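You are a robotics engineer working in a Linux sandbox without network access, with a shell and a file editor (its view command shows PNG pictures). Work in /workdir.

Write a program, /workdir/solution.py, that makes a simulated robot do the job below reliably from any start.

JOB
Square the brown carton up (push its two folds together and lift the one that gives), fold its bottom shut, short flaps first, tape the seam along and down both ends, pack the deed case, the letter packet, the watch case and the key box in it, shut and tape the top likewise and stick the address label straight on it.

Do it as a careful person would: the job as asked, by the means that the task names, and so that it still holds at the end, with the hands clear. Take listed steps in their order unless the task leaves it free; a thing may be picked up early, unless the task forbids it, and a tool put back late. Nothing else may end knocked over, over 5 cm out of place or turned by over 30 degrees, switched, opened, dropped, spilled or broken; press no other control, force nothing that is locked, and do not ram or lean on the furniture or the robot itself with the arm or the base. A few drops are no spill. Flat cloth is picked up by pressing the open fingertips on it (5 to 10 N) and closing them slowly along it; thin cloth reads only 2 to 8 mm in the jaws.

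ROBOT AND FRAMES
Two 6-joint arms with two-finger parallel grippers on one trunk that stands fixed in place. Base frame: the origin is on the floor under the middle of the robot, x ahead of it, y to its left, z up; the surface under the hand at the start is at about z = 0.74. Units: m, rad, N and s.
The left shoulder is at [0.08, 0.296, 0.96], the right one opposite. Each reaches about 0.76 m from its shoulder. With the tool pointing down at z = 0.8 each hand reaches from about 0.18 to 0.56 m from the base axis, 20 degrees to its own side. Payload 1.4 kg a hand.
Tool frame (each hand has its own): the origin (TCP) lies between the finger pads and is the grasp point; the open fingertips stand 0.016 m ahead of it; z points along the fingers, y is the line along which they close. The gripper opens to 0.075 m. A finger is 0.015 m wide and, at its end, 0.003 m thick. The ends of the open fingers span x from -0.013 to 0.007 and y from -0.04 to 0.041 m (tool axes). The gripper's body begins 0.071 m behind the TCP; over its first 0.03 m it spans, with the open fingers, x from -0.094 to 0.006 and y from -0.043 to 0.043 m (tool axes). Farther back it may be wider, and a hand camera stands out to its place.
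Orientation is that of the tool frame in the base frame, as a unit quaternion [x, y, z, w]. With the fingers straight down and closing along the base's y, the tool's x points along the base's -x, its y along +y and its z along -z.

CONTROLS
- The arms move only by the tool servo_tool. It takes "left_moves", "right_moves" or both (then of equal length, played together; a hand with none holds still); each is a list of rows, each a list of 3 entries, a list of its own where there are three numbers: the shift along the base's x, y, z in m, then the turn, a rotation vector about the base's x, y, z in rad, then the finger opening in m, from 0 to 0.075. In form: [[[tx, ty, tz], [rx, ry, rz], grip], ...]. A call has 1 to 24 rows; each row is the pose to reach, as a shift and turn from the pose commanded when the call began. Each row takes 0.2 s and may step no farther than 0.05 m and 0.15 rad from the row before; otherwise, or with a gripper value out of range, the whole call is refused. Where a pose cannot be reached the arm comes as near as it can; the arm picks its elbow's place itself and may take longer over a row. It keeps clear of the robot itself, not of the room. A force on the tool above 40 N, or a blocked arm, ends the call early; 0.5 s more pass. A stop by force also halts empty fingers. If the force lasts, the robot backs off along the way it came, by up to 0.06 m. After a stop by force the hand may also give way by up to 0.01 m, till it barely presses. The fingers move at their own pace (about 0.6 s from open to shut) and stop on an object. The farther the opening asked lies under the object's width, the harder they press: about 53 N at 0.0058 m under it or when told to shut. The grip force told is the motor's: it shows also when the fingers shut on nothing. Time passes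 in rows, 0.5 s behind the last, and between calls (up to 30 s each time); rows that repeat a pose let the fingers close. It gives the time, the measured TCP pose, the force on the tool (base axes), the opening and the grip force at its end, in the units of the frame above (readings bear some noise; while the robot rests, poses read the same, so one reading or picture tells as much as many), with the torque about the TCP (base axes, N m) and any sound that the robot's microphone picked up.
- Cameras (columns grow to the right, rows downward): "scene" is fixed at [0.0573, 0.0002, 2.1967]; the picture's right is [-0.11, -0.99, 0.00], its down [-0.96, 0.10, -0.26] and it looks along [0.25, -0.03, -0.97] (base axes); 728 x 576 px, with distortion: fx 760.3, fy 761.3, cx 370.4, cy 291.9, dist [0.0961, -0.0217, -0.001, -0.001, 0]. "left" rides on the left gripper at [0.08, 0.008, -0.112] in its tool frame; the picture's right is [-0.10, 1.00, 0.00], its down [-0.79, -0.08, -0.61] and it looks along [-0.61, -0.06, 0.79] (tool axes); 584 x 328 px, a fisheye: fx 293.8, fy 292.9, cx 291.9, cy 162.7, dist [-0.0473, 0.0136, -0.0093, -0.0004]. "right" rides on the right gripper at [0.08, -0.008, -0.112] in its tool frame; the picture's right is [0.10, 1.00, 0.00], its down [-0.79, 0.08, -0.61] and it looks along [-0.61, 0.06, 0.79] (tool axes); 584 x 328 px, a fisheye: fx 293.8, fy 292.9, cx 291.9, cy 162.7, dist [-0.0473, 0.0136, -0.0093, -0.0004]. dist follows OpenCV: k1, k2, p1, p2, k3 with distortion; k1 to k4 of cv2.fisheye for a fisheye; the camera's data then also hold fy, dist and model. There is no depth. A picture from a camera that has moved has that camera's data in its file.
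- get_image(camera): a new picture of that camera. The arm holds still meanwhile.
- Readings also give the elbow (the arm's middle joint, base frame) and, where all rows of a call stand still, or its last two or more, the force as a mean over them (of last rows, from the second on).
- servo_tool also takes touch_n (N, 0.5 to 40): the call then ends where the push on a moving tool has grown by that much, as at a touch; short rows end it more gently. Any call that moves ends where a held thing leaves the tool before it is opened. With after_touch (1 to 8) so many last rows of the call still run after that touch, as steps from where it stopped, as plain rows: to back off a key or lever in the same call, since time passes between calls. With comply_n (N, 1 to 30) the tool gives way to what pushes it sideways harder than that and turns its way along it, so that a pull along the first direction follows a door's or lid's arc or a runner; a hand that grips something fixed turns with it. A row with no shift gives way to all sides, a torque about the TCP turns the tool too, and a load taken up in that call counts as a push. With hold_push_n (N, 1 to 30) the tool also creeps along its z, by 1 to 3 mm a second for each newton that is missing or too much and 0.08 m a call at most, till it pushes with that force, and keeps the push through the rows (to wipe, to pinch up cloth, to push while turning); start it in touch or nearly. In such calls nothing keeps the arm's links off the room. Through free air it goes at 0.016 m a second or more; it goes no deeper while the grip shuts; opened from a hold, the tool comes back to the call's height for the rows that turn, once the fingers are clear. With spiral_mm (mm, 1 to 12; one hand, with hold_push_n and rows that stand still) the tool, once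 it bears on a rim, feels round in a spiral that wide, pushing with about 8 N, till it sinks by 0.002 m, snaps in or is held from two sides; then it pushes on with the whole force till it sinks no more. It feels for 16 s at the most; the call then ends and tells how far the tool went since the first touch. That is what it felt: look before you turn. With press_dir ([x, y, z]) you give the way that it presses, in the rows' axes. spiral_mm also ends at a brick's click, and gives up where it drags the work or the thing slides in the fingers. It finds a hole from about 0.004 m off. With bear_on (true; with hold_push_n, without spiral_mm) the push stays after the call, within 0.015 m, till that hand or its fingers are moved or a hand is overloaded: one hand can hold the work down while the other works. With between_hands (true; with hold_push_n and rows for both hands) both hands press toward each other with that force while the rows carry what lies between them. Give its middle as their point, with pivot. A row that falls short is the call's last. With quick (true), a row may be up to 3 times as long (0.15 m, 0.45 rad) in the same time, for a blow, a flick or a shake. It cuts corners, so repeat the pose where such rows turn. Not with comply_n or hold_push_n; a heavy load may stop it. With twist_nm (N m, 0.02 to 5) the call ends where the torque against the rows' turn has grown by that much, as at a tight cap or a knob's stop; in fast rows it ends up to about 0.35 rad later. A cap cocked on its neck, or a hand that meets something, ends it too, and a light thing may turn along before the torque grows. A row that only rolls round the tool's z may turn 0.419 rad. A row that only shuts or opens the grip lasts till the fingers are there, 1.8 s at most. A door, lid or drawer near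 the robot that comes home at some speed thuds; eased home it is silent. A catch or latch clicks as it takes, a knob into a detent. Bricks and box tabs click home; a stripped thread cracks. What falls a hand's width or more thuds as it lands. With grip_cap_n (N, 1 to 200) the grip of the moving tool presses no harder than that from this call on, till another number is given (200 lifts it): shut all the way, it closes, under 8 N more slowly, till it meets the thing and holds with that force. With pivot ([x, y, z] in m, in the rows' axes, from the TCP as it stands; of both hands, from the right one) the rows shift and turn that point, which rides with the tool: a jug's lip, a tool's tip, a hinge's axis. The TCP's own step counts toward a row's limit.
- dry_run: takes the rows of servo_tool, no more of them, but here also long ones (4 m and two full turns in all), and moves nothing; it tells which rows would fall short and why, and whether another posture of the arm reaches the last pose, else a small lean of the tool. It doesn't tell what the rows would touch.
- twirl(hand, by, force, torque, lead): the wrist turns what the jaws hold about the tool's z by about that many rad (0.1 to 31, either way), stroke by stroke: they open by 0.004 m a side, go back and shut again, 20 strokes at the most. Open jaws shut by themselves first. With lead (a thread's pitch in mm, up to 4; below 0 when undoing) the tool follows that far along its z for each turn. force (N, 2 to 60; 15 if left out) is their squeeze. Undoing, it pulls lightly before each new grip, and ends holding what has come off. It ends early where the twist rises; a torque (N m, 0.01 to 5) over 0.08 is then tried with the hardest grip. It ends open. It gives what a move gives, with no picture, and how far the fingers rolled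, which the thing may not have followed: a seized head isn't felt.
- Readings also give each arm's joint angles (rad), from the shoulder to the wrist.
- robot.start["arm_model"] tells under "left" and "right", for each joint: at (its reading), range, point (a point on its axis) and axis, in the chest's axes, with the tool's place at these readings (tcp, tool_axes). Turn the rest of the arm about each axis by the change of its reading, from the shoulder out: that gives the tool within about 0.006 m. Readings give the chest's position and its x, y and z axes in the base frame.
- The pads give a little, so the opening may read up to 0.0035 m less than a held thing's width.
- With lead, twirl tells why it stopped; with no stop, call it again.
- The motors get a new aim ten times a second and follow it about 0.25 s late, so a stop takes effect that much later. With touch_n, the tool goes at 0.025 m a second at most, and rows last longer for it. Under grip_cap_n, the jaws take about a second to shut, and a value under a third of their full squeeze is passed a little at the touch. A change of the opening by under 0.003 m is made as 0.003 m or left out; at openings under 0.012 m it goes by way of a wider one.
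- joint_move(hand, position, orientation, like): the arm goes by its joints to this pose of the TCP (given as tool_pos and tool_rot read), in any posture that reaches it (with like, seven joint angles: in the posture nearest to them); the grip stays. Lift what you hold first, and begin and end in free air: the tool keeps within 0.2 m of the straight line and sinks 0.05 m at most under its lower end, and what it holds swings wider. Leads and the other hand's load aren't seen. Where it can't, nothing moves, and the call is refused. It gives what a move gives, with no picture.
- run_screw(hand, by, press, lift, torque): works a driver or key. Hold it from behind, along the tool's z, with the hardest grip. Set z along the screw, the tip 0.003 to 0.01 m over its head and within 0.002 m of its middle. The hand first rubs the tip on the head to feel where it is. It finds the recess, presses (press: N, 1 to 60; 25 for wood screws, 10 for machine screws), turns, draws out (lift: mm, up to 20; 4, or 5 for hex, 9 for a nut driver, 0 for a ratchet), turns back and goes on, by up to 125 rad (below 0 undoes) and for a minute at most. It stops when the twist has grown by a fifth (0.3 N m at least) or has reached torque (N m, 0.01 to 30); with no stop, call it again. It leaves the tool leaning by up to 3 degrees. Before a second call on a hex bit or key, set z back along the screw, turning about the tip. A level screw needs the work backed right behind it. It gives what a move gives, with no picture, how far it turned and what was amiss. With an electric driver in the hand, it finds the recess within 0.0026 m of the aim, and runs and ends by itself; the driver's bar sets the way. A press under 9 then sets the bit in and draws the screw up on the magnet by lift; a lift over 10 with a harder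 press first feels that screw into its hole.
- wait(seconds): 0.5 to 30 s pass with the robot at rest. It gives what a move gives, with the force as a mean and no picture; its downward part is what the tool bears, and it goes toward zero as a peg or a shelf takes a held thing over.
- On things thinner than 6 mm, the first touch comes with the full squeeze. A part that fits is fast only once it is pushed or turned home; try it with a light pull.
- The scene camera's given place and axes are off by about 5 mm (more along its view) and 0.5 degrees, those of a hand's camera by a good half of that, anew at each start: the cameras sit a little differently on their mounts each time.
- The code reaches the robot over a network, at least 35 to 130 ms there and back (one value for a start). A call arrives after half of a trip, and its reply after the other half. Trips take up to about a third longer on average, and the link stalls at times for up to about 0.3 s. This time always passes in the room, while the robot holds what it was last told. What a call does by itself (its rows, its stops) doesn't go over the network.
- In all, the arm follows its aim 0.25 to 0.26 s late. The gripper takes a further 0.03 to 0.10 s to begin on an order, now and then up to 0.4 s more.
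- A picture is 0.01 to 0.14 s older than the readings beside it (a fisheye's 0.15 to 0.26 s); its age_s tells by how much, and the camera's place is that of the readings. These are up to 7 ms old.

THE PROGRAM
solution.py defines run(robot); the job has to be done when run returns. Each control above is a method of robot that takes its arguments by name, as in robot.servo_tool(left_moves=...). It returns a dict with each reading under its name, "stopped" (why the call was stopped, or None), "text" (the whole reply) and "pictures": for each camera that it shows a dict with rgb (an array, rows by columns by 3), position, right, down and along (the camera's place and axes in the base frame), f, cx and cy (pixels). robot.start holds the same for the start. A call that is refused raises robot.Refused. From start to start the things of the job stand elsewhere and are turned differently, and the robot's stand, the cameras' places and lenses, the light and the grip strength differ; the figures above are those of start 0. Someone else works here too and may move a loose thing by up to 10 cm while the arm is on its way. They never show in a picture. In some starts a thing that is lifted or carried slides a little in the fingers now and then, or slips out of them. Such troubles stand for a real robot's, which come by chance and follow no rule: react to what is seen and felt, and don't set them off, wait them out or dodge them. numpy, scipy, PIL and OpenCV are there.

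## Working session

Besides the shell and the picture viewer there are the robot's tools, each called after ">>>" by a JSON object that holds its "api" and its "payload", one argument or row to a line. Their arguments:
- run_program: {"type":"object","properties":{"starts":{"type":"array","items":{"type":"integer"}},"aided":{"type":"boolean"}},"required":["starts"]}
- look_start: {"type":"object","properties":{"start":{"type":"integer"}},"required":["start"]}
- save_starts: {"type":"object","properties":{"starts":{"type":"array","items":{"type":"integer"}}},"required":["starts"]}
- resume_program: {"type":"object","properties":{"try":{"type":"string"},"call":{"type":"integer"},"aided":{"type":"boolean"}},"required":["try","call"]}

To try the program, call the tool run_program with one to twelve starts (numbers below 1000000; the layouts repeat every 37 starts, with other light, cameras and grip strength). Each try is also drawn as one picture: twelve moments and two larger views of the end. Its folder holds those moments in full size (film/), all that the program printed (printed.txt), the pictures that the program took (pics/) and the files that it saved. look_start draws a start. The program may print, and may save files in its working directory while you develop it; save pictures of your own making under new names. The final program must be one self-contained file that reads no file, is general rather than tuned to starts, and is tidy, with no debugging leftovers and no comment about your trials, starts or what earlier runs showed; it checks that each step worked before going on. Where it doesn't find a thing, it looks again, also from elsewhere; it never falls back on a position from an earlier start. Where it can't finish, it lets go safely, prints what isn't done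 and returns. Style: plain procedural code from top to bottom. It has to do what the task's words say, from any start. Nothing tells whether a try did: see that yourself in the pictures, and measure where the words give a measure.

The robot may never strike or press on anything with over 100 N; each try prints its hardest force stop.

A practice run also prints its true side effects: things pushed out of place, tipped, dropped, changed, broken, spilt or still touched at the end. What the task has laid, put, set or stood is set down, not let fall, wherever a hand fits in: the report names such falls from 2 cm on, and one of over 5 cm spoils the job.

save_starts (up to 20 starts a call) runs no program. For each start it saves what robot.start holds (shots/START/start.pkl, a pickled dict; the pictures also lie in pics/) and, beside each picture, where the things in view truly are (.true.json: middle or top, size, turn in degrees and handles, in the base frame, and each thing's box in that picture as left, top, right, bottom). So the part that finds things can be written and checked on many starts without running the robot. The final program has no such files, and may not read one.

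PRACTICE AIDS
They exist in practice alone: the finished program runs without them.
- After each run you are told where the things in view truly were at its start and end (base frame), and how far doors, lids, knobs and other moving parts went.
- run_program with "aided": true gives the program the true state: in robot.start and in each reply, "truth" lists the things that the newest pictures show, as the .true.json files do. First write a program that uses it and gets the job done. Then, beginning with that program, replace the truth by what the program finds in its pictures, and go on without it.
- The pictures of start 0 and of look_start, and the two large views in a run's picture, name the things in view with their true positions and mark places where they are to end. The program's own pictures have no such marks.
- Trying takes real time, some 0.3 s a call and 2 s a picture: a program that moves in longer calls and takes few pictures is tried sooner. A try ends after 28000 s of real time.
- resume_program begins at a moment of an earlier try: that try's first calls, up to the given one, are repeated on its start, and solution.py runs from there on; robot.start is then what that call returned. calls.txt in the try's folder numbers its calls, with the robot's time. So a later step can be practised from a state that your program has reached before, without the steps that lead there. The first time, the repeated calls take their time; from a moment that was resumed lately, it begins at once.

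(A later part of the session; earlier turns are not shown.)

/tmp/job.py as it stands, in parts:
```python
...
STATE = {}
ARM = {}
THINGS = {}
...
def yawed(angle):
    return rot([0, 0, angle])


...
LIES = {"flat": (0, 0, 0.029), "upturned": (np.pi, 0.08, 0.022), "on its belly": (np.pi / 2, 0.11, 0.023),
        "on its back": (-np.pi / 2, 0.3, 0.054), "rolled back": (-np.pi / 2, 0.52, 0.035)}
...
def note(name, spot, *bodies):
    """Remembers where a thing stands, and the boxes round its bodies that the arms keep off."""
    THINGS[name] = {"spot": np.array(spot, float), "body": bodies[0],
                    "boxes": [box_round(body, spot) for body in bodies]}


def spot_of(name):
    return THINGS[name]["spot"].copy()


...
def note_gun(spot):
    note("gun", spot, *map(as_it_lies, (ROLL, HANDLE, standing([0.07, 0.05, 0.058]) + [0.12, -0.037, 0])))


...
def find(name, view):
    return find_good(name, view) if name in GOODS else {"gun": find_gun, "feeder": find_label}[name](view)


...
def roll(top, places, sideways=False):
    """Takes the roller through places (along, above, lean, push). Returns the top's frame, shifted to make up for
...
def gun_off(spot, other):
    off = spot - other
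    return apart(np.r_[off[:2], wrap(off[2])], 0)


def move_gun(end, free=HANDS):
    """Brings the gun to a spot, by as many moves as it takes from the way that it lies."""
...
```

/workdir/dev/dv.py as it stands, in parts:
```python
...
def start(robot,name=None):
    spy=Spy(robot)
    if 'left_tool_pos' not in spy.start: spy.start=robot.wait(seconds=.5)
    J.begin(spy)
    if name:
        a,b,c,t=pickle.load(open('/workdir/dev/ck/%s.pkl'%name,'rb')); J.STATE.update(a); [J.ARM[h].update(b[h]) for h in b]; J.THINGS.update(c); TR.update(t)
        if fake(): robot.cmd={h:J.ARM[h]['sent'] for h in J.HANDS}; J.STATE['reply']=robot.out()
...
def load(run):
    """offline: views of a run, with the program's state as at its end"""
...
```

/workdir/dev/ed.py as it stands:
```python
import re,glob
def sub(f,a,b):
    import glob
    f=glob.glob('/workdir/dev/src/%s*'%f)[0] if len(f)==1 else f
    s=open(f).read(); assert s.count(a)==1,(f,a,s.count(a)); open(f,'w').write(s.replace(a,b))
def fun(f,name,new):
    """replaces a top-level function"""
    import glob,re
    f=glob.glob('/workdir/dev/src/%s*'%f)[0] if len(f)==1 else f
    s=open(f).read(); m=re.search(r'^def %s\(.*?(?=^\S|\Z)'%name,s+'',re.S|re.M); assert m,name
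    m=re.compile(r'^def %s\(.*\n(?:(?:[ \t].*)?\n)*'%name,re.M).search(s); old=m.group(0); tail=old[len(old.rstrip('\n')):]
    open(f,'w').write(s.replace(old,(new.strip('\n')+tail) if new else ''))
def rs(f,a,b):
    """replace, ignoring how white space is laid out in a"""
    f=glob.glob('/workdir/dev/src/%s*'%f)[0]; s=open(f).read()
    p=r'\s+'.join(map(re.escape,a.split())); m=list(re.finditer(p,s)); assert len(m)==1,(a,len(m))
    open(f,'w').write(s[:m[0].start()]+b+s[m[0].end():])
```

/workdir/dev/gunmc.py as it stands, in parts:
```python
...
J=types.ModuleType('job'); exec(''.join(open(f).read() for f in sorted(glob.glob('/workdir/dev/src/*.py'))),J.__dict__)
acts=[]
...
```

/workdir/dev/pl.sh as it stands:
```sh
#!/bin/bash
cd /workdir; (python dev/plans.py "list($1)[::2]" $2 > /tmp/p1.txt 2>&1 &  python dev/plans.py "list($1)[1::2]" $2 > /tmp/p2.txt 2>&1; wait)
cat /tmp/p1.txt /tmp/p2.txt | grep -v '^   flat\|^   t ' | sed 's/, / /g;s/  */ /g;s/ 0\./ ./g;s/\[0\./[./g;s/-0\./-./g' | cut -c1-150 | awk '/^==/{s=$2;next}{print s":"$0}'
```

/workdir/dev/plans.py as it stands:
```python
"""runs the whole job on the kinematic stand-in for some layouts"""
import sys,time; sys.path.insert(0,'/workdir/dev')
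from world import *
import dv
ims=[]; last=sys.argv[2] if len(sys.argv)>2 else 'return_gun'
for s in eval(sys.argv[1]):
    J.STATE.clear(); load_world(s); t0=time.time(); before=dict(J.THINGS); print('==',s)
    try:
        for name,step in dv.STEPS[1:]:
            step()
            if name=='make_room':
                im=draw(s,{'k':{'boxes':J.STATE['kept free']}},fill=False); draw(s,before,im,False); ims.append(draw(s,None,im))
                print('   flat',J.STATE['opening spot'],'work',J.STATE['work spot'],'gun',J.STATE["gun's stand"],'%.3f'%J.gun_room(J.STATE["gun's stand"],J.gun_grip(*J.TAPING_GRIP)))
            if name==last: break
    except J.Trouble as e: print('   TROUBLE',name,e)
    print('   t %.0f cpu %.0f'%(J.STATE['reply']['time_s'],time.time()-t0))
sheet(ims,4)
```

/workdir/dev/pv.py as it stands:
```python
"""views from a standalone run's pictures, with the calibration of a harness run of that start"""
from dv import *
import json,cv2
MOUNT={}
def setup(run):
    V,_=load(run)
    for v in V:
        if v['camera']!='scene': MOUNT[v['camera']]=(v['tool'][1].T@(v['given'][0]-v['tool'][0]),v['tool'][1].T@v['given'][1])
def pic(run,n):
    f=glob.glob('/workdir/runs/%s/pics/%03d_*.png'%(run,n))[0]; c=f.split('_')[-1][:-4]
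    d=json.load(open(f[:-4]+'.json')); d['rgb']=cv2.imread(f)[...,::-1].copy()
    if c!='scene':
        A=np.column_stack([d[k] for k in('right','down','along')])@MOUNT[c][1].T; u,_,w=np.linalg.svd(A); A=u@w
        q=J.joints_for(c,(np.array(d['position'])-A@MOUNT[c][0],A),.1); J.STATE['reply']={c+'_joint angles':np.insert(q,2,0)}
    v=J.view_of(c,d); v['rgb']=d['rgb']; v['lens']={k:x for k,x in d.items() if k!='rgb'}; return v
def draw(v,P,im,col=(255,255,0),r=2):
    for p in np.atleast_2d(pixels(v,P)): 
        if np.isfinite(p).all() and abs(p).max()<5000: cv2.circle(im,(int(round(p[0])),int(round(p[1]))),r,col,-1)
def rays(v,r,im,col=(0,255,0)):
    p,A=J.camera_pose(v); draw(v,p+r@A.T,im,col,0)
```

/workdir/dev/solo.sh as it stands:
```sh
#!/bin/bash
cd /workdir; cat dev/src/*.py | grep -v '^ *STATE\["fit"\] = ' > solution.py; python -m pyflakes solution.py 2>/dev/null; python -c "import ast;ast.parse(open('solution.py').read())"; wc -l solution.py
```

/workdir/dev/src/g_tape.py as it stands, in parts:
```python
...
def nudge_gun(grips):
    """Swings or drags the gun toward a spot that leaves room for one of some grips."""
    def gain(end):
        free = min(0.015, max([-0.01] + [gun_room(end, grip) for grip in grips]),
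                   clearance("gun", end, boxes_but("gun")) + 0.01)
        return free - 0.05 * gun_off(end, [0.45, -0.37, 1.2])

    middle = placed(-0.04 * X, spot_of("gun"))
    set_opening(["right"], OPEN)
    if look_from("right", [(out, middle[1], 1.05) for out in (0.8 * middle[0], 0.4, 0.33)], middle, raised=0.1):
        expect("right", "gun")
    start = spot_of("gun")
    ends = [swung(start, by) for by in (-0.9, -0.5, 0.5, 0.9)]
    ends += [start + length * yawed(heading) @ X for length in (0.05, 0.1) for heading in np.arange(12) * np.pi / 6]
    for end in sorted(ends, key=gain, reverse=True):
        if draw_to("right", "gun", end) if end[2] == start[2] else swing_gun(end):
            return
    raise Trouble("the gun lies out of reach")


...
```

View /workdir/v/a.png

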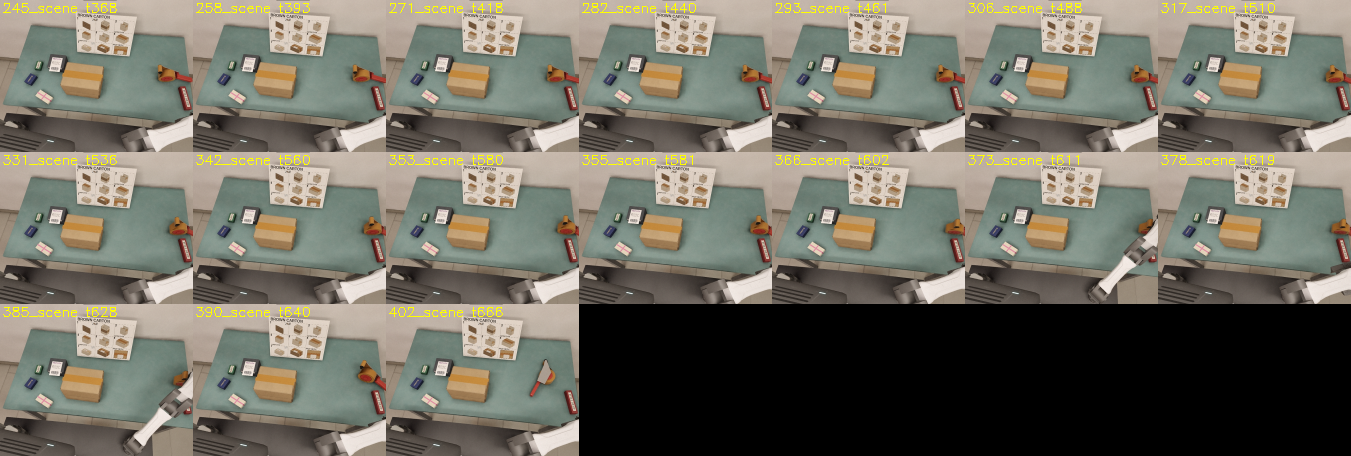

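```bash
cd /workdir; ls dev/ck | grep -E "_(35|72|109|146|183)_bottom.pkl"; cat > /tmp/g220.py <<'EOF'
import sys; sys.argv=['',0]
exec(open('/workdir/dev/gunmc.py').read().split('rng=')[0])
ck=sorted(glob.glob('/workdir/dev/ck/*_183_bottom.pkl')+glob.glob('/workdir/dev/ck/*_146_bottom.pkl'))[-1]
a,b,c,t=pickle.load(open(ck,'rb')); J.STATE.update(a); J.STATE["missed skews"]=[]; J.ARM.update(b); J.THINGS.update(c)
J.note('deed case',np.array([.38,-.64,0.]),J.THINGS['deed case']['body']); print(J.STATE['table edges'])
dt=J.draw_to
def d(h,n,e):
    s=J.spot_of(n).copy(); r=dt(h,n,e)
    if r: print('  draw',s,(e-s)@J.yawed(s[2]))
    return r
J.draw_to=d
for lie in ('on its back','on its belly'):
  for s in ([.52,-.6,1.4],[.54,-.63,1.5]):
    J.STATE["gun's lie"]=lie; J.note_gun(np.array(s)); acts.clear()
    try: J.move_gun(J.STATE["gun's stand"],['right'])
    except J.Trouble as e: print(e)
    print(lie,s,acts)
EOF
python3 /tmp/g220.py; python3 dev/at.py 175_start220 364 420 3 0.7
```

```text
161_183_bottom.pkl
[[ 0.231 -0.75 ]
 [ 0.918  0.545]]
  draw [ 0.52 -0.6   1.4 ] [0.099 0.017 0.   ]
  draw [ 0.52 -0.5   1.4 ] [0.077 0.064 0.   ]
on its back [0.52, -0.6, 1.4] ['draw gun', 'draw gun', 'lean', 'swing+0.9', 'shif']
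  draw [ 0.54 -0.63  1.5 ] [0.083 0.056 0.   ]
  draw [ 0.49  -0.543  1.5  ] [0.1   0.007 0.   ]
on its back [0.54, -0.63, 1.5] ['draw gun', 'draw gun', 'lean', 'swing+0.9', 'shif']
  draw [ 0.52 -0.6   1.4 ] [0.099 0.017 0.   ]
  draw [ 0.52 -0.5   1.4 ] [0.077 0.064 0.   ]
on its belly [0.52, -0.6, 1.4] ['draw gun', 'draw gun', 'lean', 'shif']
  draw [ 0.54 -0.63  1.5 ] [0.083 0.056 0.   ]
  draw [ 0.49  -0.543  1.5  ] [0.1   0.007 0.   ]
on its belly [0.54, -0.63, 1.5] ['draw gun', 'draw gun', 'lean', 'shif']
199 199
245_scene 368 | 249_right 376 | 251_right 377 | 258_scene 393 | 262_right 400 | 264_right 402 | 271_scene 418 | 
```

View /workdir/v/a.png

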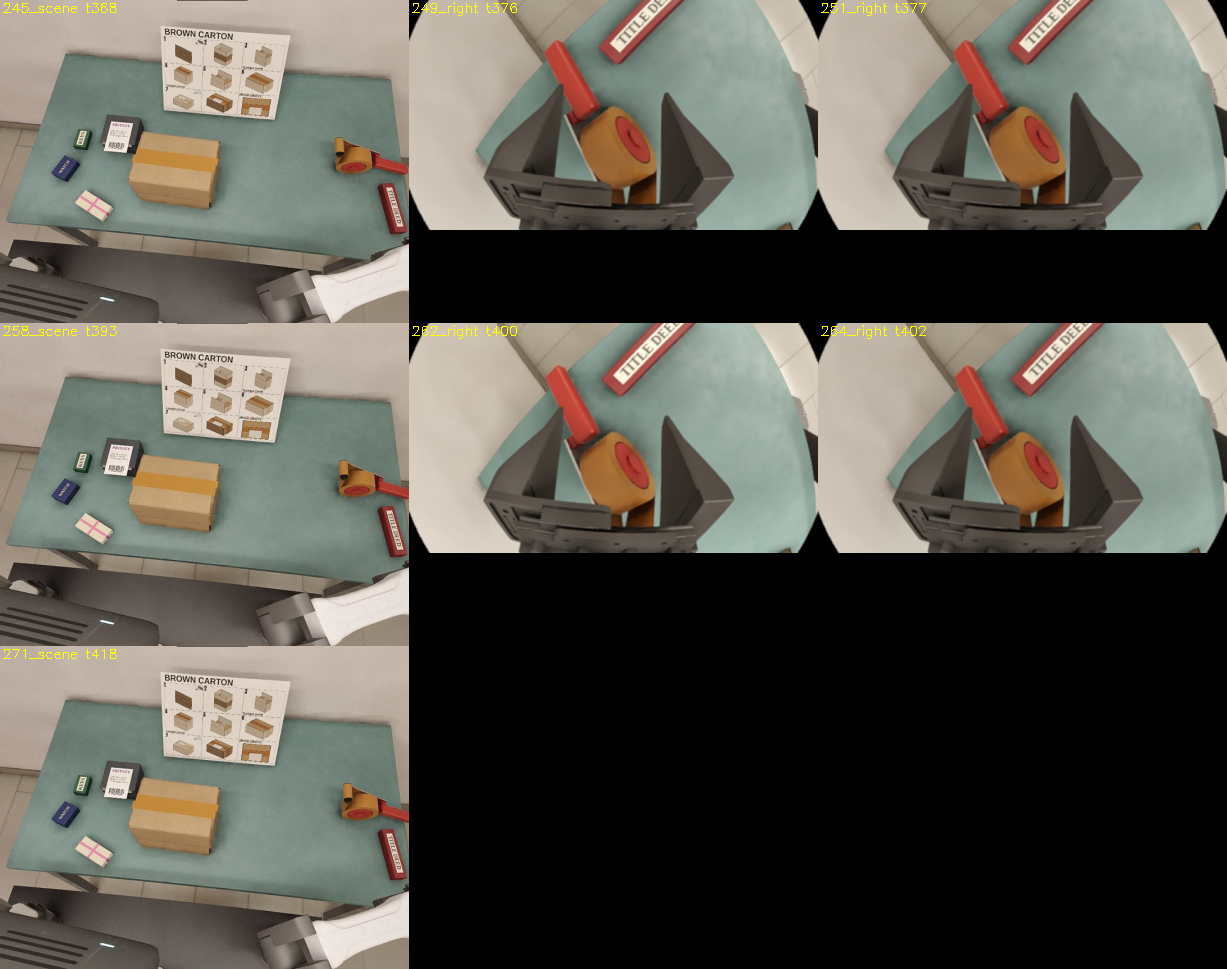

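```bash
cd /workdir; python3 dev/at.py 175_start220 636 668 3 0.7; awk '$2>=639 && $2<=667' runs/175_start220/calls.txt | paste - - - - -; cat > /tmp/e4.py <<'EOF'
import sys; sys.path.insert(0,'/workdir/dev')
from ed import *
sub('g','''    """Swings or drags the gun toward a spot that leaves room for one of some grips."""
''','''    """Swings or drags the gun toward a spot that leaves room for one of some grips. On its edge it is better
    drawn sideways, since lengthwise it only rocks on its roll."""
''')
sub('g','''        return free - 0.05 * gun_off(end, [0.45, -0.37, 1.2])
''','''        rocking = abs(np.sin(LIES[STATE["gun's lie"]][0]) * (end - start) @ yawed(start[2]) @ X)
        return free - 0.05 * gun_off(end, [0.45, -0.37, 1.2]) - 0.4 * rocking
''')
EOF
python3 /tmp/e4.py; python3 /tmp/g220.py | grep -v "^  draw"; cat > /tmp/g3.py <<'EOF'
import sys,types; sys.path.insert(0,'/workdir/dev')
from pv import *
setup('161_start183'); J.STATE['robot']=types.SimpleNamespace(last={}); J.STATE.setdefault('reply',{})
for n in (245,353,390,402):
    v=pic('175_start220',n); J.find('gun',v); print(n,J.STATE["gun's lie"])
EOF
python3 /tmp/g3.py
```

```text
199 199
390_scene 640 | 394_right 647 | 396_right 649 | 402_scene 666 | 356 640.0 s servo_tool	357 640.1 s get_image	358 642.1 s servo_tool	359 646.2 s servo_tool	360 647.3 s wait
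361 647.4 s get_image	362 648.5 s wait	363 648.7 s get_image	364 650.2 s servo_tool	365 653.8 s servo_tool
366 657.5 s servo_tool	367 662.5 s servo_tool	368 665.5 s servo_tool	369 665.6 s get_image	
[[ 0.231 -0.75 ]
 [ 0.918  0.545]]
the gun does not lie where it was put
on its back [0.52, -0.6, 1.4] ['draw gun', 'draw gun', 'draw gun', 'draw gun', 'draw gun', 'draw gun', 'draw gun']
the gun does not lie where it was put
on its back [0.54, -0.63, 1.5] ['draw gun', 'draw gun', 'draw gun', 'draw gun', 'draw gun', 'draw gun', 'draw gun']
the gun does not lie where it was put
on its belly [0.52, -0.6, 1.4] ['draw gun', 'draw gun', 'draw gun', 'draw gun', 'draw gun', 'draw gun', 'draw gun']
the gun does not lie where it was put
on its belly [0.54, -0.63, 1.5] ['draw gun', 'draw gun', 'draw gun', 'draw gun', 'draw gun', 'draw gun', 'draw gun']
  find gun scene [ 0.499 -0.572  1.695] 0.57 err None
245 rolled back
  find gun scene None  err False
353 rolled back
  find gun scene [ 0.527 -0.608  1.155] 0.55 err None
390 rolled back
  find gun scene [ 0.533 -0.441 -0.399] 0.47 err None
402 upturned
```

View /workdir/v/a.png

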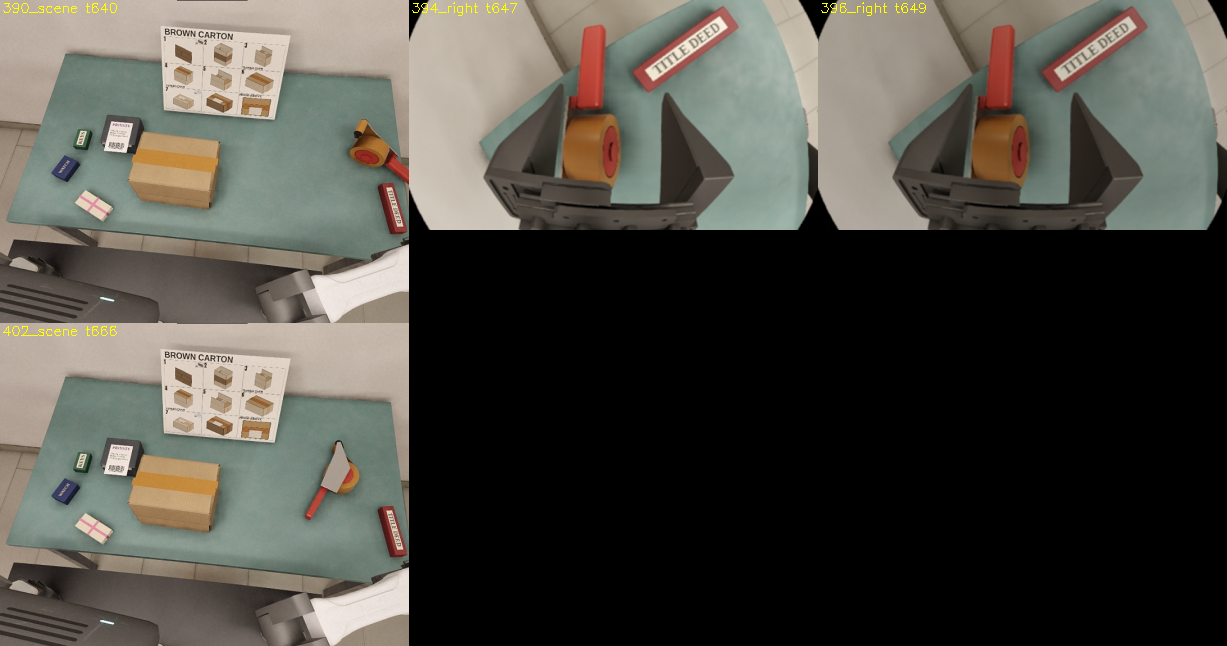

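```bash
cd /workdir; python3 dev/wrapl.py; (timeout 200 dev/pl.sh 'range(0,37,2)' 2>&1 | grep 'TROUB\|!!\|WARN\|Error\|FAILED' | cut -c1-170 | head -8); dev/solo.sh; diff /tmp/solution_173.py solution.py
```

```text
2: WARN {('r' 'deed case'): (-.003 0 3)} make_room:2338 move_gun:1815 shift_gun:1794 take_gun:1567
2389 solution.py
1702c1702,1703
<     """Swings or drags the gun toward a spot that leaves room for one of some grips."""
---
>     """Swings or drags the gun toward a spot that leaves room for one of some grips. On its edge it is better
>     drawn sideways, since lengthwise it only rocks on its roll."""
1706c1707,1708
<         return free - 0.05 * gun_off(end, [0.45, -0.37, 1.2])
---
>         rocking = abs(np.sin(LIES[STATE["gun's lie"]][0]) * (end - start) @ yawed(start[2]) @ X)
>         return free - 0.05 * gun_off(end, [0.45, -0.37, 1.2]) - 0.4 * rocking
1921c1923,1924
<     """From beside the open carton over its flaps and down to a good's place in it."""
---
>     """From beside the open carton over its flaps and down to a good's place in it. The left hand ends more upright
>     with an upper good, which leaves room to set it farther left."""
1924,1926c1927,1930
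<     def at(x, y, above, lean):
<         place = placed(np.array([x, y + s * (grip[2] - 0.022), 0]), [*carton[:2], turn])
<         return on_good(name, [*place[:2], turn - s * np.pi / 2 - grip[0]], plain(grip, s * lean), above)
---
>     def at(x, y, above, lean, upright=0.0):
>         place = placed(np.array([x, y + 0.115 * upright + s * (grip[2] - 0.022), 0]), [*carton[:2], turn])
>         held = (grip[0], grip[1] - upright, grip[2], 0.0, s * lean)
>         return on_good(name, [*place[:2], turn - s * np.pi / 2 - grip[0]], held, above)
1928a1933,1934
>     upright = next((by for by in (0.12, 0.06) if hand == "left" and floor > 0.02
>                     and reach_margin(hand, at(across, 0, floor + 0.01, lean, by)) > 0.12), 0.0)
1931,1932c1937,1938
<             at(across / 3, -0.006, 0.13, 0.1), at(across, -0.003, floor + 0.04, lean),
<             at(across, 0, floor + 0.003, lean)]
---
>             at(across / 3, -0.006, 0.13, 0.1), at(across, -0.003, floor + 0.04, lean, upright / 3),
>             at(across, 0, floor + 0.003 + 0.01 * upright, lean, upright)]
1937c1943
<     place, axes, _ = pose = on_good(name, spot, grip)
---
>     _, axes, _ = pose = on_good(name, spot, grip)
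```

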